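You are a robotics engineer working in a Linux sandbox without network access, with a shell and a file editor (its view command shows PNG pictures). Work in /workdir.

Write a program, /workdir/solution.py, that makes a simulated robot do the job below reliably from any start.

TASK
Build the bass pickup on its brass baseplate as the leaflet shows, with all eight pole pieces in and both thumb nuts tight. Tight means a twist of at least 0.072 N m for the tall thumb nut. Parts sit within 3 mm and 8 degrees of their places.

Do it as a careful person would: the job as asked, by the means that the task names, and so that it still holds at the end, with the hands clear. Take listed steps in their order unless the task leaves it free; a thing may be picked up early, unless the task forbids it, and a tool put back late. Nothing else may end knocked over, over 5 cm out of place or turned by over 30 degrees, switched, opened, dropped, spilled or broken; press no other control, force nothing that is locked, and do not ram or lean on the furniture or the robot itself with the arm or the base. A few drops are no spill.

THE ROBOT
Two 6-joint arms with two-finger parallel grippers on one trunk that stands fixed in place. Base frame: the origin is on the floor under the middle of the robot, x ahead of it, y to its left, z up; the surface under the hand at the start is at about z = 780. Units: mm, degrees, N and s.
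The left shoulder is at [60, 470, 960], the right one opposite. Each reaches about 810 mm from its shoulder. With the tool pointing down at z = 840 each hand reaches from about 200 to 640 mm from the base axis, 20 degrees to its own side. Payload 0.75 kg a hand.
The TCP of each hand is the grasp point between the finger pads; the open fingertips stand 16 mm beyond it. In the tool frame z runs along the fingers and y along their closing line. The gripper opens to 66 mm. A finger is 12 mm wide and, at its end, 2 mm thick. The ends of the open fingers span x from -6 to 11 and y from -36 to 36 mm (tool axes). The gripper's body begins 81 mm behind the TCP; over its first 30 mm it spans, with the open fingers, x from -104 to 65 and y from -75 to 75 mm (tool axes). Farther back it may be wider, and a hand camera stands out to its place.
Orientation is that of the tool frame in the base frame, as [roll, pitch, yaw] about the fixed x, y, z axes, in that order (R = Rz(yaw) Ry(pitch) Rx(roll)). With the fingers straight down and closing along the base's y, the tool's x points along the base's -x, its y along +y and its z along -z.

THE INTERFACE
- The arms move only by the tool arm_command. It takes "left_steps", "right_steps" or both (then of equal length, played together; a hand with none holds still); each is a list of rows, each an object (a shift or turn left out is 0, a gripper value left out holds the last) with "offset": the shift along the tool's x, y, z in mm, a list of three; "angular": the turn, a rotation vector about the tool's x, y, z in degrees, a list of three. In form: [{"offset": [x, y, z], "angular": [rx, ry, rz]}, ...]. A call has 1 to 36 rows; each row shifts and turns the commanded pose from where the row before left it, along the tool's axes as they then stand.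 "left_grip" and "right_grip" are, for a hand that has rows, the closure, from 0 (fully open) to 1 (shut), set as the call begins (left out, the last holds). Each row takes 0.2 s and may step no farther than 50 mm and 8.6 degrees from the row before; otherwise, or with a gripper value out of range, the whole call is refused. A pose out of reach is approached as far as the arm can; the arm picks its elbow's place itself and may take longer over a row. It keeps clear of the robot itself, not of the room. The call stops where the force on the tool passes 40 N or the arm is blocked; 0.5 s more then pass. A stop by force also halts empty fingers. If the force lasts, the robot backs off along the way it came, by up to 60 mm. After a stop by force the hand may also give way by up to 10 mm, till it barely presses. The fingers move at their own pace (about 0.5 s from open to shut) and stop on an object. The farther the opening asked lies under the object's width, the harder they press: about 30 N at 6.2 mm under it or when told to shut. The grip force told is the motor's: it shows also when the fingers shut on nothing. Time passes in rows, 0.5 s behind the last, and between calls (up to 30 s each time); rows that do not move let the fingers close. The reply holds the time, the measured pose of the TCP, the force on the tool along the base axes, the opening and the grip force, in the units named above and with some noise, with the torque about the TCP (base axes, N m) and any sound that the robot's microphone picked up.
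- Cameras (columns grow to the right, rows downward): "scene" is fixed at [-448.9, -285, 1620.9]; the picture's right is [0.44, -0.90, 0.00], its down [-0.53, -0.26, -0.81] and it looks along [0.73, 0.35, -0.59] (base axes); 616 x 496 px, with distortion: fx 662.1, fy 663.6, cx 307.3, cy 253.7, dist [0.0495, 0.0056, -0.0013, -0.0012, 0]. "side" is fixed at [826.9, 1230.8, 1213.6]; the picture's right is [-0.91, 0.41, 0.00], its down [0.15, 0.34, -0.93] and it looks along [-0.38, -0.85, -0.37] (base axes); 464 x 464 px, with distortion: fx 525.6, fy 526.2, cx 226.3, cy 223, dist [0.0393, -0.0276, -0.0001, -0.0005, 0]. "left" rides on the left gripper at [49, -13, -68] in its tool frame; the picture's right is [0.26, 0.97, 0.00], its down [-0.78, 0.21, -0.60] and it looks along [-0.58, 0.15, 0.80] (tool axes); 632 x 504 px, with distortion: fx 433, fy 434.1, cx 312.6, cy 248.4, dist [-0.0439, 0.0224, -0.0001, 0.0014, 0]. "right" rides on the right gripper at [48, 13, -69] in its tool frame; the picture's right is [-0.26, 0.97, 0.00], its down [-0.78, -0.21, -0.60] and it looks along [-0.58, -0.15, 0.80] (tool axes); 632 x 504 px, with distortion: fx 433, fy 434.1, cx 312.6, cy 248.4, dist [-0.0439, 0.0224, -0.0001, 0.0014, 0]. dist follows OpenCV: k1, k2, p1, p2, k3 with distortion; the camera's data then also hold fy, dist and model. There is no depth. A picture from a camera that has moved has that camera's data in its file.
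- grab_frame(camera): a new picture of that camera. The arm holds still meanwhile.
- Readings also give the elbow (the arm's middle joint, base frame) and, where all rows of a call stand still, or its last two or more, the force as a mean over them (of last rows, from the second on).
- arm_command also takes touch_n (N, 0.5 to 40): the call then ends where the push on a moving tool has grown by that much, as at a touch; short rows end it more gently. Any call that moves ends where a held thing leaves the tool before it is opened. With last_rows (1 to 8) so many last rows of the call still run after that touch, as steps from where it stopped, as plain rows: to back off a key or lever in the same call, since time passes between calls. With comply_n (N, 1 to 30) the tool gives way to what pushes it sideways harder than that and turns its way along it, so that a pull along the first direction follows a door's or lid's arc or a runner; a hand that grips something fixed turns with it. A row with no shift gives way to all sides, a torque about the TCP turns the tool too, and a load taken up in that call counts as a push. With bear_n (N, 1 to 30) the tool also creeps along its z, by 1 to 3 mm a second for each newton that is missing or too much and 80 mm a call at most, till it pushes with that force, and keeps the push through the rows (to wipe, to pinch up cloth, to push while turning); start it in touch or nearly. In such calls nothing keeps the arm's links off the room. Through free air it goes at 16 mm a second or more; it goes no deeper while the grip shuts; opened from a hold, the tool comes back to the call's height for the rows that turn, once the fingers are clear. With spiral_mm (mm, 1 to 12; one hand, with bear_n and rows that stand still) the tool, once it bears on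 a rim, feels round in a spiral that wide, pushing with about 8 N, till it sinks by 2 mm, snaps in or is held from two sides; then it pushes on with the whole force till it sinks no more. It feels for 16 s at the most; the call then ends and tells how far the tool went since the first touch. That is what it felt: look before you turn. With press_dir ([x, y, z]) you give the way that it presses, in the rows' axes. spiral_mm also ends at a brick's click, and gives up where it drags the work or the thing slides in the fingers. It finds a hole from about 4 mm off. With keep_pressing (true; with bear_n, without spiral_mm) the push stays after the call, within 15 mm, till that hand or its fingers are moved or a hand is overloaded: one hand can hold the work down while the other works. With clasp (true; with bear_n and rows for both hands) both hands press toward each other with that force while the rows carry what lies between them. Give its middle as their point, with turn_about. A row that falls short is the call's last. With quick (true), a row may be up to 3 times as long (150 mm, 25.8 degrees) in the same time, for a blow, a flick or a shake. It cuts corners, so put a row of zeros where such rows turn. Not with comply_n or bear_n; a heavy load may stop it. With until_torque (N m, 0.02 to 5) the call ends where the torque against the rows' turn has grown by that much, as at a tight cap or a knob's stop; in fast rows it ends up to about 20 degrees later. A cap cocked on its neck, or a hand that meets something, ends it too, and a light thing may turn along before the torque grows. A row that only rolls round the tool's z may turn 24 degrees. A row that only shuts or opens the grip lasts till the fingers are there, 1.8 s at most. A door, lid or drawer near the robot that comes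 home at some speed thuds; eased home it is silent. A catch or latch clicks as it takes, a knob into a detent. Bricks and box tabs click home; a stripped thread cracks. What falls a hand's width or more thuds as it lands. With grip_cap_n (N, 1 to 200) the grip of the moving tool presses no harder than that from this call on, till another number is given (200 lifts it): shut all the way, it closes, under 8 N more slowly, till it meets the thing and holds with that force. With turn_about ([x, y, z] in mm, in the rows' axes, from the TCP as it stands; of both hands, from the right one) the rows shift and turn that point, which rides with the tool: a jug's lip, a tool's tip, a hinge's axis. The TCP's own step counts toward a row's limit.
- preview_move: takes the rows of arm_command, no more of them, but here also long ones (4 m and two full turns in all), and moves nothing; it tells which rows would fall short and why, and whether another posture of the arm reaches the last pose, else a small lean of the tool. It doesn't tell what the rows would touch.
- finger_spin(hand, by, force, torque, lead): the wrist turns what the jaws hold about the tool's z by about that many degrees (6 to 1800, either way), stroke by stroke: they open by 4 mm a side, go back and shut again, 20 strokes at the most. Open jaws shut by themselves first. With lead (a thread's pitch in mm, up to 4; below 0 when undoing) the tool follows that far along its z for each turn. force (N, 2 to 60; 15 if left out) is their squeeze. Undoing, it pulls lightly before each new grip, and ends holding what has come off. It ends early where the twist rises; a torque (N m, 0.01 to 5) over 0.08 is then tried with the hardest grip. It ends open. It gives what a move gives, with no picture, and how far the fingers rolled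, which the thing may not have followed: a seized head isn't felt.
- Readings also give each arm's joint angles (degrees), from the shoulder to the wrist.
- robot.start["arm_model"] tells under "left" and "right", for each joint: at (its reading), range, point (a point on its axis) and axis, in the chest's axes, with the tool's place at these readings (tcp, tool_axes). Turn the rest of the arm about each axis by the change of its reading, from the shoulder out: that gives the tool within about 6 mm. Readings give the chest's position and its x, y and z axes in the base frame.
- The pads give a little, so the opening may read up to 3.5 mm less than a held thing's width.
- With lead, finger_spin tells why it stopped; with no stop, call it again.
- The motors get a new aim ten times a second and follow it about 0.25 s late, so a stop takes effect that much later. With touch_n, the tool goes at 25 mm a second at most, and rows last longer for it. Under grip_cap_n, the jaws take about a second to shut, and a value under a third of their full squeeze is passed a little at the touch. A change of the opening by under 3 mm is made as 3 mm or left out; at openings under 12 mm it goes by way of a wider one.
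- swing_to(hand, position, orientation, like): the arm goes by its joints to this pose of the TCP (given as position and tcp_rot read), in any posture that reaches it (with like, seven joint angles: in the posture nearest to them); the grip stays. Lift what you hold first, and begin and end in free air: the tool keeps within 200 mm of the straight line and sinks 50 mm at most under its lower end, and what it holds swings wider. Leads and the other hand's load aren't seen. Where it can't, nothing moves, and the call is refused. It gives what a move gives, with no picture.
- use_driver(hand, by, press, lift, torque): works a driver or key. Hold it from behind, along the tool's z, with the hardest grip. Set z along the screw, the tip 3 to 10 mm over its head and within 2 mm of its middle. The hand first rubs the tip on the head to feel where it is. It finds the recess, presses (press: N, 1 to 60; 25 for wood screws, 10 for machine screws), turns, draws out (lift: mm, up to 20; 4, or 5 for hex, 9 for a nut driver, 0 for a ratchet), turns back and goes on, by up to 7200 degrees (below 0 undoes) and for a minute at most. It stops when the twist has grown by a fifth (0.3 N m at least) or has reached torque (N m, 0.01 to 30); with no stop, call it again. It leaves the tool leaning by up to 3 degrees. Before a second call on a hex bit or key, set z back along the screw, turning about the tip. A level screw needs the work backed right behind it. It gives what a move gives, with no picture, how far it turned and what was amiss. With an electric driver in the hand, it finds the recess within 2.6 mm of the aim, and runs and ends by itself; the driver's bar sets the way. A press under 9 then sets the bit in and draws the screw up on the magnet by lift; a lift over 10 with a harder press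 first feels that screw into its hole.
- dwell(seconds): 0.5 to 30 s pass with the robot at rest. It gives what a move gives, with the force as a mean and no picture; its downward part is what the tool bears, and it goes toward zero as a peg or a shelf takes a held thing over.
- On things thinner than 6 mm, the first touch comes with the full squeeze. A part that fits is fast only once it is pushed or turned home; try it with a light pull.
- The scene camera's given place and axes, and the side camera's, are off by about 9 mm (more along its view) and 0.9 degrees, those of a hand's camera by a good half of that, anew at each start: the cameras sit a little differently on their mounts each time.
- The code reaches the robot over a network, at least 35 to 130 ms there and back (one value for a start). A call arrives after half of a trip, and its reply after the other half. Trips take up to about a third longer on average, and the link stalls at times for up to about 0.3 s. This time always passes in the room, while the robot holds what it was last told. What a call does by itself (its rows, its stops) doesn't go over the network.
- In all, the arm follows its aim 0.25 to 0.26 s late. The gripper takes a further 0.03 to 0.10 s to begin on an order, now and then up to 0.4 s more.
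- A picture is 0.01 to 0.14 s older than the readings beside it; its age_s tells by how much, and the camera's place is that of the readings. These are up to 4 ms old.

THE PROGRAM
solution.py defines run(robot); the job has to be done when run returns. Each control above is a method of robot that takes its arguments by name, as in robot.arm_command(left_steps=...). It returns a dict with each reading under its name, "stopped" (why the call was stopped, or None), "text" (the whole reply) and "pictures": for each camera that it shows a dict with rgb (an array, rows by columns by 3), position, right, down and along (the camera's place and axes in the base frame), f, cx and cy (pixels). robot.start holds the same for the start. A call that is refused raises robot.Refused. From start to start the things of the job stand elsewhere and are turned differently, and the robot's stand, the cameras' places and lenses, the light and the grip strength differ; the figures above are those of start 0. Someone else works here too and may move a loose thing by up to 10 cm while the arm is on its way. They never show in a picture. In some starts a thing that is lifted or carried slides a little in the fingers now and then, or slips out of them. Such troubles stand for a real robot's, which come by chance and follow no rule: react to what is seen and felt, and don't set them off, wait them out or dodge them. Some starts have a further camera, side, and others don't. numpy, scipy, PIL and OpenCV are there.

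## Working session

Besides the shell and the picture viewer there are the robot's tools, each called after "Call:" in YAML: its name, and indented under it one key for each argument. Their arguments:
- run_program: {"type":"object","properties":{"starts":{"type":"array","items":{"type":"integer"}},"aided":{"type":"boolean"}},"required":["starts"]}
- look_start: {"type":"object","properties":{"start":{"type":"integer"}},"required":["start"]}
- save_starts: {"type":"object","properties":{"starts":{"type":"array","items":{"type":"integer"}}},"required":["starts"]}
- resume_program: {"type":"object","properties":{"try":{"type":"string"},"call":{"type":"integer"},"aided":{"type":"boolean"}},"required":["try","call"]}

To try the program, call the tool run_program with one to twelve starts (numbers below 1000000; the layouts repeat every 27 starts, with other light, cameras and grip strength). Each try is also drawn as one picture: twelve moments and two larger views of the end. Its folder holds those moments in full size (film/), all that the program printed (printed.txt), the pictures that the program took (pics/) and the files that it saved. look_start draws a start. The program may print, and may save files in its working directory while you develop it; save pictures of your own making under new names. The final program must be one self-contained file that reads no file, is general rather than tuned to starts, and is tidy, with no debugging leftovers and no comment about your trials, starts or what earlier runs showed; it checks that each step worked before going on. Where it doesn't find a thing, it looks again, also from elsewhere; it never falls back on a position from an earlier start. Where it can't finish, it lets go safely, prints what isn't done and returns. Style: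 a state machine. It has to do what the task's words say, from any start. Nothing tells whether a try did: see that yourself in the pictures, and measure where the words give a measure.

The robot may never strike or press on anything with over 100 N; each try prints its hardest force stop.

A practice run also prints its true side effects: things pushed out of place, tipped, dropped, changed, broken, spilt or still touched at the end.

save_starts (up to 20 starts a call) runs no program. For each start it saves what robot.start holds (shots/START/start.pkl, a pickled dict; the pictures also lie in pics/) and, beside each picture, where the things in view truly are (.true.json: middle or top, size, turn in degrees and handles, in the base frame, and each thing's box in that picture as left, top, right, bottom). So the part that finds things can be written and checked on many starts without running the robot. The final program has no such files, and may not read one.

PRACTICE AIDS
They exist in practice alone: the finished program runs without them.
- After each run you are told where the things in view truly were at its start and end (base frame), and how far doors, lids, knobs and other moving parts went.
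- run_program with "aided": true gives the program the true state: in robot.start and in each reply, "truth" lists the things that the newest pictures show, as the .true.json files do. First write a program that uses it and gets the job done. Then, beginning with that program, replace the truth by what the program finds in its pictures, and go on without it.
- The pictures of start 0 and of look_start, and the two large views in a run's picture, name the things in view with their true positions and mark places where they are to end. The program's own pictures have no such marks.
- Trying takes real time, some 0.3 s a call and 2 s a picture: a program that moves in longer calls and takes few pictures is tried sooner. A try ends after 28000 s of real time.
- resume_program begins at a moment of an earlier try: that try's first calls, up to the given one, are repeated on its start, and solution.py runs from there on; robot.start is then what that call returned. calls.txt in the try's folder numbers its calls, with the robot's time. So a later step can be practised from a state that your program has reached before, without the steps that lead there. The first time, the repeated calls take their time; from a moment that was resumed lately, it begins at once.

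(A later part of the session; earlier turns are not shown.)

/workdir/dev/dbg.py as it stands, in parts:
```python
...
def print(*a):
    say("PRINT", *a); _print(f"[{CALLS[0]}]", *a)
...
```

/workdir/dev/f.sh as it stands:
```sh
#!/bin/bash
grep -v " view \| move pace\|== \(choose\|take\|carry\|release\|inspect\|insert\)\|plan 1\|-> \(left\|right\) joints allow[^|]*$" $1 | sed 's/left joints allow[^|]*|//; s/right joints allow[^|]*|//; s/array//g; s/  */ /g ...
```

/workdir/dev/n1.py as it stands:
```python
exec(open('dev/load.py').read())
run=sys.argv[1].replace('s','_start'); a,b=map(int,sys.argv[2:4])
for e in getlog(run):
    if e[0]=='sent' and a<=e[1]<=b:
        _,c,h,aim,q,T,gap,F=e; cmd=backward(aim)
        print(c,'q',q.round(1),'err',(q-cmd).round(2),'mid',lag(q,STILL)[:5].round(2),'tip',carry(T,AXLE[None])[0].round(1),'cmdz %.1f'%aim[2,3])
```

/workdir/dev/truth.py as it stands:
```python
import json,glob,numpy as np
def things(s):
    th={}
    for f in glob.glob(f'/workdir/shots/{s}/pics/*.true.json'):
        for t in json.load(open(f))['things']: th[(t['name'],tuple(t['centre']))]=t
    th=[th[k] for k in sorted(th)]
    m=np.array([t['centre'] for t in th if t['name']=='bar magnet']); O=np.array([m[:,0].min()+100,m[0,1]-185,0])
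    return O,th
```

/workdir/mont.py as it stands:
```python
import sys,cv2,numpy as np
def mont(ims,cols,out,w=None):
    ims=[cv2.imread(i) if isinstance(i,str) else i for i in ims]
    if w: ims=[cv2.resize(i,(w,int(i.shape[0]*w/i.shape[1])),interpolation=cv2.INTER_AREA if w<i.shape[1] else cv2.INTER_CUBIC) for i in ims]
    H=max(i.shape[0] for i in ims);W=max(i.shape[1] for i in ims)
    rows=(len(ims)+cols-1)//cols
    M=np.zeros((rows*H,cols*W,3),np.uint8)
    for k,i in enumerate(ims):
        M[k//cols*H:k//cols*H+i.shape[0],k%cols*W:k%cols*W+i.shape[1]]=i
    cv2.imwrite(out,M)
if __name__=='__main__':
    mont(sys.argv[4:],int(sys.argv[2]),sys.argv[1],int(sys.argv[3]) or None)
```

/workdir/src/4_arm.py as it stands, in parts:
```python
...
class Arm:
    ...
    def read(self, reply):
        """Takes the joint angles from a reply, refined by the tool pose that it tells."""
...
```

```bash
cd /workdir && cat src/7_plan.py
```

```text
# ---------------------------------------------------------------- planning

HOVER, STEP_COST, SWITCH_COST = 45.0, 4.0, 0.8
AXLE, NUT_OPEN, NUT_HELD = np.array([0.5, 0, PINCH[2]]), 22.0, 13.0
WAY_OUT = np.array([shift(z=-back) for back in (0, 5, 11, 20, 32, HOVER)])


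def strain(arm, tools):
    """How awkward it is for an arm to work at each of these poses; inf where it cannot."""
    q = arm.joints(np.array([tools, tools @ WAY_OUT[-1], shift(z=HOVER) @ tools]))
    cost = (np.maximum(50 - q[..., 2], 0) / 12) ** 2 + (np.maximum(30 - q[..., 4], 0) / 12) ** 2 + (q[..., 3] / 80) ** 2 + (q[..., 5] / 190) ** 4
    return np.where(within_limits(q, 2).all(0), cost.mean(0) + (angle(tools[:, :3, 2], -Z) / 60) ** 2, np.inf)


class Grip:
    """A pose of the tool at a part, the opening it comes or goes with, and how far the part has to drop."""

    def __init__(self, tool, width, opening, drop, cost):
        self.tool, self.width, self.opening, self.drop, self.cost = tool, width, opening, drop, cost


def clear_grip(room, arm, tool, width, drops, least):
    """The lowest and widest grip at which the hand keeps clear, or None."""
    def clear(drop, margin):
        q = arm.joints(shift(z=drop) @ tool @ WAY_OUT)
        cloud = hand_balls(min(width + 2 * margin, FULL_GAP))
        return np.isfinite(q).all() and all(room.arm_clearance(arm, some, cloud, least) >= least for some in (q[:1], q[1:]))

    if not clear(drops[-1], 2.4):
        return None
    drop = next(drop for drop in drops if clear(drop, 2.4))
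    margin, cost = next(((use, cost) for test, use, cost in ((8, 6, 0), (5, 3.5, 0.4)) if clear(drop, test)), (2, 1))
    q, opening = arm.joints(shift(z=drop) @ tool), min(width + 2 * margin, FULL_GAP)
    body, fingers = room.arm_clearance(arm, q, BODY_BALLS, 8), room.arm_clearance(arm, q, hand_balls(opening), 1.5)
    return Grip(tool, width, opening, drop, cost + 0.2 * drop + (8 - body) / 4 + (1.5 - fingers) / 3)


class Site:
    """A pose at which a part is taken or put, and what each hold of each arm costs there.

    The costs are lower bounds until a hold has been checked against the room.
    """

    def __init__(self, kind, holds, T, room, arms, part=None, seat=None, drop=0.0, least=0.2, cost=0.0):
        self.holds, self.T, self.room, self.arms, self.part, self.seat, self.least = holds, T, room, arms, part, seat, least
        self.drops = np.linspace(0, drop, 1 + int(drop / 0.7))
        self.tools = T @ kind.symmetries @ holds.poses[:, None]
        lowest = (self.tools[..., 2, :3] @ HAND_CORNERS.T).min(-1) + self.tools[..., 2, 3]
        possible = (lowest > carry(T, kind.shape.corners)[:, 2].min() - 12) & (holds.fits | (seat is None))[:, None]
        self.strains = np.full((len(arms), *possible.shape), np.inf)
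        for strains, arm in zip(self.strains, arms):
            strains[possible] = strain(arm, self.tools[possible])
        self.strains += cost
        self.costs, self.grips = self.strains.min(2), {}

    def check(self, a, h):
        strains, best, cost = self.strains[a, h], None, np.inf
        for s in np.argsort(strains):
            if strains[s] + 0.3 >= cost:
                break
            grip = clear_grip(self.room, self.arms[a], self.tools[h, s], self.holds.widths[h], self.drops, self.least)
            if grip and strains[s] + grip.cost < cost:
                best, cost = grip, strains[s] + grip.cost
        self.grips[a, h], self.costs[a, h] = best, cost


def cheapest(sites):
    """The site, arm and hold that cost least, or None."""
    while sites:
        site = min(sites, key=lambda s: (s.costs + s.holds.costs).min())
        step = np.unravel_index((site.costs + site.holds.costs).argmin(), site.costs.shape)
        if np.isinf(site.costs[step]):
            break
        if step in site.grips:
            return site, *step
        site.check(*step)
    return None


def staging_poses(kind, room, rests, count, rng):
    """Free places on the board where a part can be put down to be taken anew."""
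    poses = []
    spots = grid((BOARD[0] + 20, BOARD[1] - 20, BOARD[2] + 20, BOARD[3] - 20), 5)
    for x, y in rng.permutation(spots):
        T = kind.resting(rests[len(poses) % len(rests)], np.array([[x, y, rng.uniform(0, 360), BOARD_Z]]))[0]
        footprint = carry(T, kind.balls[:, :3])[:, :2]
        if inside(BOARD, footprint, -8 if kind.round else 6).all() and not any(inside(g, footprint, 10).any() for g, _ in GROUNDS) \
                and room.clearance(balls(at_height(footprint, BOARD_Z + 12), 0), 11.9) >= 11.9:
            poses.append(T)
        if len(poses) == count:
            break
    return poses


class Transfer:
    """One arm takes a part with a hold and, if that is planned, puts it at a target pose."""

    def __init__(self, start, a, h, end=None, cost=np.inf):
        self.part, self.arm, self.take, self.put = start.part, start.arms[a], start.grips[a, h], None
        self.target, self.seat, self.cost, self.makeshift = end and end.T, end and end.seat, cost, end is None


def first_transfer(sources, stages, goals, active):
    """The first step of the cheapest chain of transfers from a source by way of stages to a goal, or None."""
    sites, ends = sources + stages + goals, len(sources) + len(stages)
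    extra = sources[0].holds.costs + STEP_COST + SWITCH_COST * np.array([[arm is not active] for arm in sources[0].arms])
    costs = np.array([(site.costs + extra / 2).ravel() for site in sites])
    edges = (costs[:, None] + costs).min(2)
    for _ in range(3000):
        to_go = np.r_[np.full(ends, np.inf), np.zeros(len(goals))]
        for _ in range(3):
            to_go[len(sources):ends] = (edges[len(sources):ends] + to_go).min(1, initial=np.inf)
        totals = (edges[:len(sources)] + to_go).min(1)
        if np.isinf(totals.min()):
            return None
        chain, steps = [totals.argmin()], []
        while chain[-1] < ends:
            chain.append((edges[chain[-1]] + to_go).argmin())
            steps.append(np.unravel_index((costs[chain[-2]] + costs[chain[-1]]).argmin(), extra.shape))
        unchecked = [(k, step) for i, step in enumerate(steps) for k in chain[i:i + 2] if step not in sites[k].grips]
        if not unchecked:
            note("plan", len(steps), round(totals.min(), 1))  #dev
            return Transfer(sites[chain[0]], *steps[0], sites[chain[1]], totals.min())
        k, step = min(unchecked, key=lambda u: len(sources) <= u[0] < ends)
        sites[k].check(*step)
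        costs[k] = (sites[k].costs + extra / 2).ravel()
        edges[k] = edges[:, k] = (costs[k] + costs).min(1)
    return None


def free_seats(kind, parts):
    """The seats that may be filled next. The near coil goes first, so that the far one can slant in beside it."""
    free = [k for k in range(len(kind.seats)) if not any(part.kind is kind and part.seat == k for part in parts)]
    return free[:1] if kind is COIL else free


def plan_take(kind, parts, room_without, arms, active, rng, whim=0.0):
    """The next transfer that brings a loose part of this kind nearer to a free seat, or None. A whim varies the choice.

    Where no regular hold will do, the part is brought out by a makeshift one, or what lies near it or near its seat is moved away.
    """
    def sources(some, makeshift=False):
        tables = [part.kind.makeshifts if makeshift else part.kind.holds for part in some]
        return [Site(part.kind, holds, part.T, room_without(part), arms, part, cost=whim * rng.random((len(arms), len(holds.costs), 1)))
                for part, holds in zip(some, tables)]

    loose = [part for part in parts if part.seat is None]
    wanted = [part for part in loose if part.kind is kind]
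    room, starts = room_without(None), sources(wanted)
    goals = [Site(kind, kind.holds, kind.seats[k], room, arms, seat=k, drop=kind.drop) for k in free_seats(kind, parts)]
    transfer = first_transfer(starts, [], goals, active)
    if (transfer is None or transfer.cost > 3 * STEP_COST) and cheapest(starts):
        rests = [UPRIGHT, ON_SIDE, ON_SIDE, ON_SIDE] if kind.round else [UPRIGHT]
        stages = [Site(kind, kind.holds, T, room, arms) for T in staging_poses(kind, room, rests, 100, rng)]
        transfer = first_transfer(starts, stages, goals, active)
    if transfer is None:
        open_seat = cheapest(goals)
        spots = [part.centre for part in wanted] if open_seat else [kind.centre(goal.T) for goal in goals]
        near = [part for part in loose if any(part.distance(spot) < kind.radius + 25 for spot in spots)]
        step = open_seat and cheapest(sources(wanted, True)) or cheapest(sources(near)) or cheapest(sources(near, True))
        transfer = step and Transfer(*step)
    return transfer


def plan_put(transfer, held, width, parts, room, rng):
    """Settles how a part is put down, now that it is known how it sits in the fingers. Tells whether it can be."""
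    kind, holds = transfer.part.kind, Holds([(inverse(held), width, 0, True)])

    def site(T, seat=None, drop=2.0, cost=0.0):
        return Site(kind, holds, T, room, [transfer.arm], seat=seat, drop=drop, least=-0.6, cost=cost)

    if transfer.seat is not None:
        best = cheapest([site(kind.seats[k], k, 1.15 * kind.drop, 2.0 * (k != transfer.seat)) for k in free_seats(kind, parts)])
    else:
        best = transfer.target is not None and cheapest([site(transfer.target)])
    if not best:
        rolls = (0, 90, 90) if kind.round else (0,) if kind is COVER else (0, -25, 25, -48, 48)
        places = staging_poses(kind, room, turn(X, rolls), 100, rng)
        best = cheapest([site(T, drop=5.0, cost=25 * (1 - np.abs(T[2, :3]).max()) + np.hypot(T[0, 3] + 40, T[1, 3] / 3) / 30) for T in places])
    if best:
        transfer.target, transfer.seat, transfer.put = best[0].T, best[0].seat, best[0].grips[best[1:]]
    return bool(best)


def plan_strokes(nut, room, arms, active):
    """An arm, its pose in the middle of a stroke round a nut, and the stroke's span; None if no arm can get at it.

    A loose nut is taken by its top, which leaves room for long strokes; a snug one as deep as can be.
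    """
    rolls, options = turn(Z, np.arange(-60, 61, 6)), []
    for height in (809.5, 812.5, 815.5)[0 if nut.snug else 2:]:
        point = np.r_[nut.T[:2, 3], height]
        for arm, lean in itertools.product(arms, range(0, 19, 3)):
            across = unit(np.cross(point - arm.base()[:3, 3], Z))
            R = turn(across, lean) @ turn(Z, -90 * np.sign(point[1])) @ DOWN @ rolls
            tools = pose(R, point - R @ (PINCH - 0.6 * X if nut.snug else AXLE))
            q, costs = arm.joints(tools), strain(arm, tools)
            free = [np.isfinite(cost) and room.arm_clearance(arm, at, hand_balls(NUT_OPEN), 1) >= 1 for at, cost in zip(q, costs)]
            for a, b in np.flatnonzero(np.diff(np.r_[0, free, 0])).reshape(-1, 2):
                if b - a > (6 if height < 815 else 5):
                    cost = costs[a:b].mean() + (lean / 6) ** 2 + (15 if nut.snug else 60) / (b - a) + SWITCH_COST * (arm is not active)
                    options.append((cost, arm, line(tools[a], tools[b - 1], 3)[1], min(6.0 * (b - 1 - a), 48 if nut.snug else 120)))
        if options:
            return min(options, key=lambda option: option[0])[1:]
    return None
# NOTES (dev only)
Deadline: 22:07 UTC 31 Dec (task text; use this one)
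```

```bash
cd /workdir && cat src/2_shapes.py; grep -h "strokes \(left\|right\)\|tight \(True\|False\)" runs/01[6-9]_*/log.txt | cut -c1-100 | head -70
```

```text
# ---------------------------------------------------------------- shapes

TABLE_Z, BOARD_Z, PLATE_Z, PIN_TOP_Z = 780.0, 792.0, 795.0, 809.0
BOARD = (-130.0, 90.0, -270.0, 270.0)
FRAME = (-31.95, 31.95, -81.55, 81.55)
BLOCK = (-108.0, -27.0, -262.0, -120.0)
ROWS = (-11.5, 11.5)
HOLES = (-28.5, -9.5, 9.5, 28.5)
PIN_Y, STUD_Y = 39.5, 64.0
MAGNET_H, COIL_H, POLE_H, COVER_H, EAR_H, NUT_H = 7.0, 13.0, 20.0, 23.5, 3.5, 22.0
POLE_R, NUT_R, BORE_R, COLLAR_R, COLLAR_H, THREAD = 4.75, 8.4, 2.73, 5.1, 4.0, 4.8

# Tones: how the colour changes from the inside of an edge to its outside.
ANY, DARKER, LIGHTER = (0, 0, 0), (-0.4, -0.4, -0.2), (0.4, 0.4, 0.2)
OFF_WOOD, ONTO_WOOD, OFF_BLUE = (-1, 0, 0), (1, 0, 0), (0.7, 0, -0.3)


def rounded(x0, x1, y0, y1, r=0.0):
    """Corners of a rectangle with rounded corners, anticlockwise."""
    if not r:
        return np.array([(x1, y1), (x0, y1), (x0, y0), (x1, y0)], float)
    arcs = np.radians(90 * np.arange(4)[:, None] + np.linspace(0, 90, 6 if r > 4 else 3))
    return (rounded(x0 + r, x1 - r, y0 + r, y1 - r)[:, None] + r * np.stack([np.cos(arcs), np.sin(arcs)], -1)).reshape(-1, 2)


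def circle(r, x=0.0, y=0.0, n=24):
    """Corners of a polygon whose sides touch the circle."""
    a = 2 * np.pi * np.arange(n) / n
    return np.array([x, y]) + r / np.cos(np.pi / n) * np.c_[np.cos(a), np.sin(a)]


def inside(region, points, grown=0.0):
    """Which points lie over a rectangle (x0, x1, y0, y1)."""
    return ((points[..., :2] > np.array(region[0:4:2]) - grown) & (points[..., :2] < np.array(region[1:4:2]) + grown)).all(-1)


def at_height(outline, z):
    return np.c_[outline, np.full(len(outline), float(z))]


class Hull:
    """A convex solid."""

    def __init__(self, corners, grown=0.0):
        self.corners = np.asarray(corners, float)
        self.planes = np.unique(ConvexHull(self.corners).equations.round(4), axis=0) - [0, 0, 0, grown]
        self.low, self.high = self.corners.min(0) - grown, self.corners.max(0) + grown

    def distance(self, points):
        return (points @ self.planes[:, :3].T + self.planes[:, 3]).max(-1)

    def hides(self, eye, points, margin):
        """Which points the solid, grown by margin, hides from the eye."""
        start = eye[..., None, :] @ self.planes[:, :3].T + self.planes[:, 3] - margin
        rate = (points - eye[..., None, :]) @ self.planes[:, :3].T
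        crossing = -start / np.where(np.abs(rate) < 1e-9, 1e-9, rate)
        enter = np.where(rate <= -1e-9, crossing, 0).max(-1, initial=0)
        leave = np.where(rate > -1e-9, crossing, 1).min(-1, initial=1)
        return enter < leave


class Shape:
    """A thing as the cameras see it: convex solids and a table of sample points on its edges.

    A sample lies between two faces. It shows when either face is turned to the eye or, for a
    contour, when just one is. Samples that are not 'exact' are never used to measure a pose.
    Bright steel also has patches (point, normal, area), which mirror either the room or the bench.
    """

    def __init__(self, pitch):
        self.pitch, self.hulls, self.table, self.patches = pitch, [], np.zeros((0, 18)), np.zeros((0, 7))

    def edge(self, a, b, face, side, tone=ANY, contour=False, exact=True):
        a, b = np.array(a, float), np.array(b, float)
        length = np.linalg.norm(b - a)
        n = max(1, round(length / self.pitch))
        points = a + np.outer((np.arange(n) + 0.5) / n, b - a)
        rest = np.r_[unit(b - a), face, side, tone, length / n, contour, exact]
        self.table = np.vstack([self.table, np.c_[points, np.tile(rest, (n, 1))]])

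    def rim(self, outline, z, up, **style):
        """The edge round a level face, which looks up (1) or down (-1)."""
        corners = at_height(outline, z)
        for a, b in zip(corners, np.roll(corners, -1, 0)):
            self.edge(a, b, up * Z, unit(np.cross(b - a, Z)), **style)

    def hole(self, r, x, y, z, up, tone=DARKER, exact=True):
        corners = at_height(circle(r, x, y, 16 if r > 3 else 8), z)
        for a, b in zip(corners, np.roll(corners, -1, 0)):
            self.edge(a, b, up * Z, up * Z + 1e-3 * unit(np.cross(Z, b - a)), tone, exact=exact)

    def solid(self, outline, z0, z1):
        self.hulls.append(Hull(np.vstack([at_height(outline, z0), at_height(outline, z1)])))

    def walls(self, outline, z0, z1, exact=True):
        """The upright contours of a prism."""
        corners = at_height(outline, 0)
        normals = unit(np.cross(np.roll(corners, -1, 0) - corners, Z))
        for corner, before, after in zip(corners, np.roll(normals, 1, 0), normals):
            self.edge(corner + z0 * Z, corner + z1 * Z, before, after, contour=True, exact=exact)

    def prism(self, outline, z0, z1, exact=True):
        self.solid(outline, z0, z1)
        self.rim(outline, z1, 1, exact=exact)
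        self.rim(outline, z0, -1, exact=exact)
        self.walls(outline, z0, z1, exact)

    def steel(self, rings):
        """Patches on a turned part. Each ring is (r0, z0, r1, z1), listed from bottom to top."""
        for r0, z0, r1, z1 in rings:
            area = np.pi * (r0 + r1) * np.hypot(r1 - r0, z1 - z0)
            k = np.arange(round(area / self.pitch ** 2 / 2))
            part, out = ((k + 0.5) / len(k))[:, None], turn(Z, 137.5 * k) @ X
            points = out * np.sqrt(r0 ** 2 + part * (r1 ** 2 - r0 ** 2)) + Z * (z0 + part * (z1 - z0))
            self.patches = np.vstack([self.patches, np.c_[points, unit(out * (z1 - z0) - Z * (r1 - r0)), np.full(len(k), area / len(k))]])

    def showing(self, rows, eye):
        """Which of these rows of the table an eye (or each of many) in the shape's frame sees."""
        sight = eye[..., None, :] - rows[:, :3]
        first, second = (sight * rows[:, 6:9]).sum(-1) > 0, (sight * rows[:, 9:12]).sum(-1) > 0
        shown = np.where(rows[:, 16] > 0, first != second, first | second)
        for hull in self.hulls:
            shown &= ~hull.hides(eye, rows[:, :3], -0.25)
        return shown

    @property
    def corners(self):
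        return np.vstack([hull.corners for hull in self.hulls])


def bench_shape():
    s = Shape(3.0)
    s.solid(rounded(*FRAME), BOARD_Z, PLATE_Z)
    s.rim(rounded(*FRAME), 796, 1, tone=OFF_WOOD)
    s.solid(rounded(*BLOCK), BOARD_Z, 799)
    s.rim(rounded(*BLOCK), 799, 1, tone=OFF_WOOD)
    for x in (-90, -45):
        for y in (-140, -174, -208, -242):
            s.hole(5.1, x, y, 799, 1, OFF_WOOD)
            s.hole(5.1, x, y, BOARD_Z, 1, exact=False)
    for y in (165, 205):
        s.solid(rounded(-115, -40, y - 4, y + 4), BOARD_Z, 798)
        s.rim(rounded(-115, -40, y - 4, y + 4), 798, 1, tone=OFF_WOOD)
        s.rim(rounded(-115, -40, y - 4, y + 4), BOARD_Z, -1, exact=False)
    s.rim(rounded(*FRAME), BOARD_Z, -1, exact=False)
    s.rim(rounded(*BLOCK), BOARD_Z, -1, exact=False)
    s.rim(rounded(-27.3, 27.3, -75.4, 75.4), 795.5, 1, exact=False)
    for x in (-19.2, -3.9, 3.9, 19.2):
        s.prism(rounded(x - 0.75, x + 0.75, -30, 30), PLATE_Z, PLATE_Z + 2, exact=False)
        s.solid(rounded(x - 0.75, x + 0.75, -30, 30), PLATE_Z, PLATE_Z + 3.2)
    for sign in (-1, 1):
        s.prism(circle(2.5, 0, sign * STUD_Y, 8), PLATE_Z, PIN_TOP_Z, exact=False)
        for x in ROWS:
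            s.prism(circle(1.5, x, sign * PIN_Y, 6), PLATE_Z, PIN_TOP_Z, exact=False)
    s.pitch = 4.0
    s.solid(rounded(*BOARD), TABLE_Z, BOARD_Z)
    s.rim(rounded(*BOARD), BOARD_Z, 1, tone=OFF_BLUE, contour=True)
    s.rim(rounded(*BOARD), TABLE_Z + 1, -1, tone=OFF_BLUE, contour=True)
    s.rim(rounded(*BOARD), BOARD_Z, 1, exact=False)
    return s


def magnet_shape():
    s = Shape(2.0)
    s.prism(rounded(-37, 37, -6, 6), 0, MAGNET_H)
    s.table = np.repeat(s.table, np.where(np.abs(s.table[:, 0]) > 36.5, 2, 1), 0)
    return s


def coil_shape():
    s = Shape(2.5)
    flange = rounded(-46, 46, -11, 11, 9)
    s.solid(rounded(-44, 44, -9.5, 9.5, 8), 0, COIL_H)
    for face, inner, up in ((COIL_H, COIL_H - 2.1, 1), (0, 2.1, -1)):
        s.solid(flange, face, inner)
        s.rim(flange, face, up)
        s.rim(flange, inner, -up)
        for x in HOLES:
            s.hole(5.05, x, 0, face, up)
        for x in (-PIN_Y, PIN_Y):
            s.hole(1.8, x, 0, face, up)
    return s


def pole_shape():
    s = Shape(1.5)
    s.prism(circle(POLE_R), 0.7, POLE_H - 0.7)
    s.solid(circle(POLE_R - 0.7, n=12), 0, POLE_H)
    s.rim(circle(POLE_R - 0.7, n=16), POLE_H, 1)
    s.rim(circle(POLE_R - 0.7, n=16), 0, -1)
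    s.steel([(0, 0, POLE_R - 0.5, 0), (POLE_R, 0.5, POLE_R, POLE_H - 0.5), (POLE_R - 0.5, POLE_H, 0, POLE_H)])
    return s


def cover_shape():
    s = Shape(3.0)
    s.prism(rounded(-49.7, 49.7, -26, 26, 3), 0, COVER_H)
    for x in (-59, 59):
        s.prism(rounded(x - 14, x + 14, -9, 9, 4), 0, EAR_H)
    for x in HOLES:
        for y in ROWS:
            s.hole(5.4, x, y, COVER_H, 1, ANY)
    for x in (-STUD_Y, STUD_Y):
        s.hole(2.7, x, 0, EAR_H, 1, ANY)
    return s


def nut_shape():
    s, flutes = Shape(1.5), circle(NUT_R + 0.5)
    s.solid(circle(NUT_R), COLLAR_H, NUT_H)
    s.rim(circle(NUT_R + 0.1), NUT_H, 1)
    s.rim(flutes, COLLAR_H + 0.5, -1)
    s.walls(flutes, COLLAR_H + 0.5, NUT_H - 0.5)
    s.prism(circle(COLLAR_R), 0, COLLAR_H)
    s.hole(BORE_R, 0, 0, NUT_H, 1, ANY)
    s.hole(BORE_R, 0, 0, 0, -1, ANY)
    s.steel([(BORE_R, 0, COLLAR_R, 0), (COLLAR_R, 0, COLLAR_R, COLLAR_H), (COLLAR_R, COLLAR_H, NUT_R, COLLAR_H),
             (NUT_R, COLLAR_H, NUT_R, NUT_H), (NUT_R, NUT_H, BORE_R, NUT_H)])
    return s


BENCH = bench_shape()

# A finger, for one on the tool's +y side with the jaws shut: the four corners of its tip and of
# its root (near and far from the camera, inner and outer), and the block that carries it.
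PINCH, TIP_WIDTH, FULL_GAP = np.array([3.6, 0.0, 16.0]), 10.4, 66.0
FINGER = np.array([(8.77, 0, 16), (8.77, 0.4, 16), (-1.6, 0, 16), (-1.6, 0.4, 16),
                   (21.1, 5.4, -44), (21.1, 25.6, -44), (-22.1, 5.4, -44), (-22.1, 22, -44)])
KNUCKLE = np.array([(x, y, z) for x in (-27, 27) for y in (5.4, 24) for z in (-40, -80)], float)


def finger_hulls(gap):
    return [Hull((corners + [0, gap / 2, 0]) * [1, side, 1]) for corners in (FINGER, KNUCKLE) for side in (-1, 1)]


def finger_shape(gap):
    """The edges of both fingers that stand against the background in the hand camera."""
    s = Shape(1.0)
    for side in (-1, 1):
        c = (FINGER + [0, gap / 2, 0]) * [1, side, 1]
        for a, b, out in ((c[0], c[2], Z), (c[1], (c[1] + c[5]) / 2, X + side * Y), (c[2], (c[2] + c[6]) / 2, -X - side * Y)):
            s.edge(a + unit(b - a), b - unit(b - a), X - Z, X - Z + 1e-3 * out, LIGHTER)
    return s


OPEN_FINGERS = finger_hulls(FULL_GAP)

[676] 1030s strokes right 120.0 lean 0 [ -0.66 -67.18 815.5 ]
[734] 1140s strokes right 48.0 lean 0 [  0.   -64.86 809.5 ]
[770] 1181s tight True 2271.7256545386954
[827] 1255s strokes left 84.0 lean 0 [  0.27  67.77 815.5 ]
[898] 1398s strokes left 42.0 lean 9 [  0.05  64.79 809.41]
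[913] 1414s tight True 2197.577681710197
[515] 785s strokes right 120.0 lean 0 [ -0.24 -66.84 815.5 ]
[574] 900s strokes right 48 lean 0 [ -0.  -65.  809.5]
[597] 927s tight True 2313.08692982304
[655] 1018s strokes left 78.0 lean 9 [  0.27  66.3  815.12]
[735] 1174s strokes left 36.0 lean 9 [  0.    64.74 809.41]
[752] 1192s tight True 2132.44175318682
[486] 646s strokes right 120.0 lean 0 [ -0.54 -67.38 815.5 ]
[539] 748s strokes right 48.0 lean 0 [  0.   -64.86 809.5 ]
[592] 807s tight False 2352.486453121393
[594] 810s strokes right 120.0 lean 0 [ -0.   -67.35 815.5 ]
[612] 831s strokes right 48.0 lean 0 [  0.   -64.86 809.5 ]
[636] 857s tight True 2499.0210635587214
[693] 934s strokes left 96.0 lean 0 [  0.28  67.89 815.5 ]
[758] 1054s strokes left 36.0 lean 6 [  0.    64.74 809.44]
[773] 1069s tight True 2269.1068715649517
[539] 751s strokes left 96.0 lean 0 [  0.17  68.   815.5 ]
[605] 865s strokes left 36.0 lean 9 [  0.08  64.74 809.45]
[644] 908s tight True 2390 0.168
[682] 955s strokes left 96.0 lean 0 [ -0.79 -66.67 815.5 ]
[747] 1068s strokes left 48.0 lean 0 [  0.   -64.86 809.5 ]
[774] 1097s tight True 2323 0.233
[542] 751s strokes left 96.0 lean 0 [ -0.76  66.57 815.5 ]
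[608] 868s strokes left 48.0 lean 3 [  0.    64.86 809.48]
[663] 932s tight True 2438 0.171
[717] 999s strokes left 78.0 lean 3 [ -0.69 -67.67 815.6 ]
[738] 1030s strokes left 78.0 lean 3 [ -0.69 -67.67 815.6 ]
[792] 1123s strokes left 78.0 lean 3 [ -0.69 -67.67 815.6 ]
[809] 1142s strokes left 78.0 lean 3 [ -0.69 -67.67 815.6 ]
[832] 1172s strokes left 78.0 lean 3 [ -0.69 -67.67 815.6 ]
[856] 1206s strokes left 36.0 lean 0 [ -0.   -64.75 809.5 ]
[880] 1232s tight True 2191 0.204
[748] 1084s strokes right 108.0 lean 0 [ -0.83 -66.74 815.5 ]
[805] 1192s strokes right 48.0 lean 0 [  0.   -64.86 809.5 ]
[860] 1254s tight True 2319 0.177
[917] 1335s strokes left 102.0 lean 6 [ -0.22  67.19 815.24]
[935] 1366s strokes left 102.0 lean 6 [ -0.22  67.19 815.24]
[959] 1404s strokes left 102.0 lean 6 [ -0.22  67.19 815.24]
[976] 1424s strokes left 102.0 lean 6 [ -0.22  67.19 815.24]
[991] 1443s strokes left 102.0 lean 6 [ -0.22  67.19 815.24]
[1017] 1486s strokes left 102.0 lean 6 [ -0.22  67.19 815.24]
[1040] 1514s strokes left 102.0 lean 6 [ -0.22  67.19 815.24]
[1055] 1534s strokes left 102.0 lean 6 [ -0.22  67.19 815.24]
[1080] 1567s strokes left 102.0 lean 6 [ -0.22  67.19 815.24]
[1101] 1591s strokes left 102.0 lean 6 [ -0.22  67.19 815.24]
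[1122] 1615s strokes left 102.0 lean 6 [ -0.22  67.19 815.24]
[1139] 1634s strokes left 102.0 lean 6 [ -0.22  67.19 815.24]
[1156] 1654s strokes left 102.0 lean 6 [ -0.22  67.19 815.24]
[672] 1041s strokes right 108.0 lean 0 [ -0.39 -66.76 815.5 ]
[733] 1161s strokes right 48.0 lean 0 [  0.   -64.86 809.5 ]
[757] 1187s tight True 2201 0.170
[795] 1233s strokes left 90.0 lean 6 [  0.38  66.54 815.24]
[828] 1288s strokes left 90.0 lean 6 [  0.38  66.54 815.24]
[887] 1392s strokes left 48.0 lean 9 [  0.09  64.85 809.4 ]
[906] 1412s tight True 2199 0.208
[516] 741s strokes left 72.0 lean 9 [ -0.97 -67.81 815.83]
[531] 759s strokes left 72.0 lean 9 [ -0.97 -67.81 815.83]
[544] 773s strokes left 72.0 lean 9 [ -0.97 -67.81 815.83]
[565] 800s strokes left 72.0 lean 9 [ -0.97 -67.81 815.83]
[631] 908s strokes left 72.0 lean 9 [ -0.97 -67.81 815.83]
[652] 932s strokes left 72.0 lean 9 [ -0.97 -67.81 815.83]
[675] 958s strokes left 72.0 lean 9 [ -0.97 -67.81 815.83]
[700] 993s strokes left 72.0 lean 9 [ -0.97 -67.81 815.83]
[724] 1025s strokes right 48 lean 18 [  0.15 -65.14 809.25]
[754] 1066s tight False 2347 0.051
```

```bash
cd /workdir && for r in runs/018_* runs/019_*; do echo "## $r"; grep -h "strokes \(left\|right\)\|tight \(True\|False\)\|twist\|torque grew" $r/log.txt | awk '/strokes/{last=$3" "$4" "$5" "$7; next} /torque grew/{printf "[snug by %s] ", last; next} /twist/{ if(!t){printf "\n   %s: ", last; t=1}; s=$4; if (s<p) printf "| "; p=s; printf "%d ", $NF*100; next} /tight/{print "=> " $4, $5, $6; t=0; p=0}' | head -12; done | cut -c1-260
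```

```text
## runs/018_start2
[snug by strokes left 96.0 0] 
   strokes left 36.0 9: 3 7 7 -4 0 -1 10 11 17 | 15 10 11 8 14 17 15 11 4 | 9 18 10 22 => True 2390 0.168
[snug by strokes left 96.0 0] 
   strokes left 48.0 0: 23 10 8 4 7 -1 3 17 27 26 => True 2323 0.233
## runs/018_start26
[snug by strokes left 96.0 0] 
   strokes left 48.0 3: 16 12 11 15 15 10 13 16 3 -3 0 -6 | 1 -4 12 13 9 15 15 10 16 15 12 3 | 1 -2 -2 -2 6 11 14 16 18 17 => True 2438 0.171
[snug by strokes left 78.0 3] 
   strokes left 36.0 0: 11 0 2 5 18 18 25 => True 2191 0.204
## runs/018_start3
[snug by strokes right 108.0 0] 
   strokes right 48.0 0: 8 3 3 -3 -4 4 4 14 12 16 15 13 | 17 12 15 17 11 7 8 12 4 1 2 -7 | -2 -2 13 21 15 17 => True 2319 0.177
## runs/018_start6
[snug by strokes right 108.0 0] 
   strokes right 48.0 0: 16 9 13 12 18 15 18 => True 2201 0.170
[snug by strokes left 90.0 6] 
   strokes left 48.0 9: 2 -3 5 16 20 26 => True 2199 0.208
## runs/019_start10
[snug by strokes left 72.0 9] 
   strokes right 48 18: -14 -2 3 -2 4 -1 0 7 2 6 4 -4 => False 2347 0.051
[snug by strokes left 66.0 9] 
   strokes right 48 18: -8 -14 -4 -2 1 -4 -3 5 2 3 10 13 | 2 5 -1 0 7 1 5 5 13 19 13 20 => True 2450 0.176

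   strokes left 48.0 0: 0 -4 -4 2 1 0 4 3 3 0 1 6 => False 3629 0.034

   strokes left 48.0 0: 0 4 -2 -1 2 4 0 3 2 -2 3 1 => False 7258 0.024

   strokes left 48.0 0: 4 7 3 5 7 4 3 7 -4 4 0 1 => False 10888 0.053

   strokes left 48.0 0: 0 -1 0 2 -6 -2 2 -7 1 4 -1 3 => False 14517 0.020
## runs/019_start18
[snug by strokes left 90.0 0] 
   strokes left 48.0 0: 3 1 -7 2 14 12 19 18 22 => True 2214 0.197
[snug by strokes left 84.0 0] 
   strokes left 36.0 3: 16 9 7 1 4 21 28 => True 2242 0.175
## runs/019_start7
[snug by strokes left 66.0 0] 
   strokes right 48 12: 4 15 19 10 18 13 16 9 8 7 0 2 | -6 -7 -2 9 15 18 19 => True 2327 0.173
## runs/019_start9
[snug by strokes left 102.0 6] 
   strokes left 48 9: 7 11 9 5 11 8 13 13 17 14 21 => True 2466 0.172
[snug by strokes right 120.0 0] 
   strokes right 48.0 3: 16 16 7 5 -4 -5 14 31 31 => True 2252 0.252
```

```bash
cd /workdir && export OPENBLAS_NUM_THREADS=1; cat > dev/w1.py <<'E'
exec(open('dev/load.py').read())
for s in range(27):
    O,_=things(s); out=[]
    for y in (-64,64):
        out.append([int(np.hypot(O[0]-60,O[1]+y-sy)) for sy in (470,-470)])
    print(s,O[:2].round().astype(int).tolist(),out)
E
python dev/w1.py; python dev/n1.py 019s7 478 492; dev/f.sh runs/019_start7/log.txt 250 | awk -F'[][]' '$2>=476 && $2<=495'
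```

```text
0 [380, 180] [[477, 667], [391, 782]]
1 [380, 30] [[597, 540], [493, 648]]
2 [480, 180] [[549, 720], [476, 828]]
3 [430, -70] [[708, 499], [602, 593]]
4 [380, 130] [[515, 624], [422, 737]]
5 [380, 130] [[515, 624], [422, 737]]
6 [430, -70] [[708, 499], [602, 593]]
7 [380, 130] [[515, 624], [422, 737]]
8 [380, -20] [[639, 501], [532, 605]]
9 [480, -20] [[695, 570], [598, 663]]
10 [480, 80] [[618, 642], [531, 743]]
11 [430, 30] [[625, 571], [527, 674]]
12 [380, 80] [[555, 581], [456, 692]]
13 [380, -20] [[639, 501], [532, 605]]
14 [430, 180] [[512, 693], [433, 804]]
15 [430, 180] [[512, 693], [433, 804]]
16 [380, 80] [[555, 581], [456, 692]]
17 [380, -20] [[639, 501], [532, 605]]
18 [430, 180] [[512, 693], [433, 804]]
19 [380, 30] [[597, 540], [493, 648]]
20 [380, 130] [[515, 624], [422, 737]]
21 [430, 30] [[625, 571], [527, 674]]
22 [480, -20] [[695, 570], [598, 663]]
23 [480, -20] [[695, 570], [598, 663]]
24 [430, -70] [[708, 499], [602, 593]]
25 [430, 80] [[585, 610], [493, 716]]
26 [480, 130] [[582, 680], [502, 785]]
479 q [-51.2  47.4  23.1  20.8 125.7  59.6] err [  5.89  13.71 -48.78  12.65  39.58 102.05] mid [ 0.    1.34  0.34 -0.2  -0.14] tip [  26.9    7.6 1021.9] cmdz -58.0
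481 q [-51.2  47.9  22.4  21.  126.1  60.6] err [-14.76  25.55 -77.54  19.59  89.35  52.46] mid [ 0.    1.35  0.33 -0.2  -0.14] tip [  26.3    7.  1021.2] cmdz -92.0
483 q [-51.4  47.8  23.3  20.9 125.7  60.5] err [-15.04  22.3  -75.96  19.87  91.42  52.16] mid [ 0.    1.35  0.34 -0.2  -0.14] tip [  25.2    6.5 1018.2] cmdz -112.1
484 q [-36.6  37.7  71.2  20.8  84.4  60.6] err [ -8.44 -18.89 -15.44  29.23  68.32  35.65] mid [ 0.    1.26  0.34 -0.25 -0.13] tip [ 95.8 122.  864.7] cmdz -311.4
485 q [-37.   40.7  74.7  21.2  78.1  57.7] err [ -8.35 -25.6    1.53  27.54  58.38  35.36] mid [ 0.    1.27  0.33 -0.24 -0.14] tip [ 92.3 120.5 821.1] cmdz -348.3
486 q [-38.5  45.   70.9  20.7  79.2  52.5] err [ -9.34 -25.9   10.2   24.93  51.64  32.86] mid [ 0.    1.3   0.32 -0.23 -0.15] tip [ 90.7 104.5 801. ] cmdz -343.8
489 q [-40.9  33.9  62.5  19.7  90.  168. ] err [  -6.19  -12.06  -50.62 -146.82   63.27    7.5 ] mid [ 0.    1.25  0.37 -0.25 -0.06] tip [ 94.7  73.2 938.9] cmdz -249.6
491 q [-40.   45.9  53.4  19.6  88.  168.2] err [ 0.13 -0.03  0.12  0.07 -0.05 -0.04] mid [ 0.    1.38  0.37 -0.24 -0.07] tip [125.3  57.1 873.9] cmdz -68.9
[476] 815s seated pole piece 6 [-0.16 0.13 -0.01 -0.12 -0.08 -0. ] 0.94/34 first 0.94 truth (([ 16., -4., 812.]), 18.0, 0)
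[476] 815s route 0.2 0.0 21 21
[478] 819s route 0.2 0.0 21 21
[480] 820s seated pole piece 6 [ 0.17 -0.41 -0.02 0.19 0.11 -0. ] 0.84/96 first 0.84 truth (([ 16., -4., 812.]), 18.0, 0)
[480] 820s == approach pole piece [ 88.3 44.59 802.18] left seat 1 lean 20 open 9.5/21.5 cpu 172
[480] 820s route 0.2 7.0 21 10
[482] 833s seen pole piece [ 88.3 44.59 802.18] [-0.08 0.62 -0. ] 0 deg 0.69/75
[486] 838s home [ -6.89 -58.68 18.02] [-38.7 -19.19 51.5 ] lead [0.2 0.16 0.02] off 61.50
[490] 850s  {} -> stops so far: 1, the hardest at 105 N | stopped in row 3 (left hand): the force on the tool passed its limit at 105 N (the readings are from after the stop); 
[490] 850s PRINT setback in take: the left arm was stopped: stopped in row 3 (left hand): the force on the tool passed its limit at 105 N (the readings are from after the stop); 
[490] 850s == recover
[491] 851s == approach pole piece [ 87.26 82.8 802.13] left seat 1 lean 20 open 9.5/21.5 cpu 184
[492] 864s route 0.2 4.0 -7 21
[494] 870s seen pole piece [ 87.26 82.8 802.13] [ 0.32 -0.41 -0.02] 0 deg 0.77/78
```

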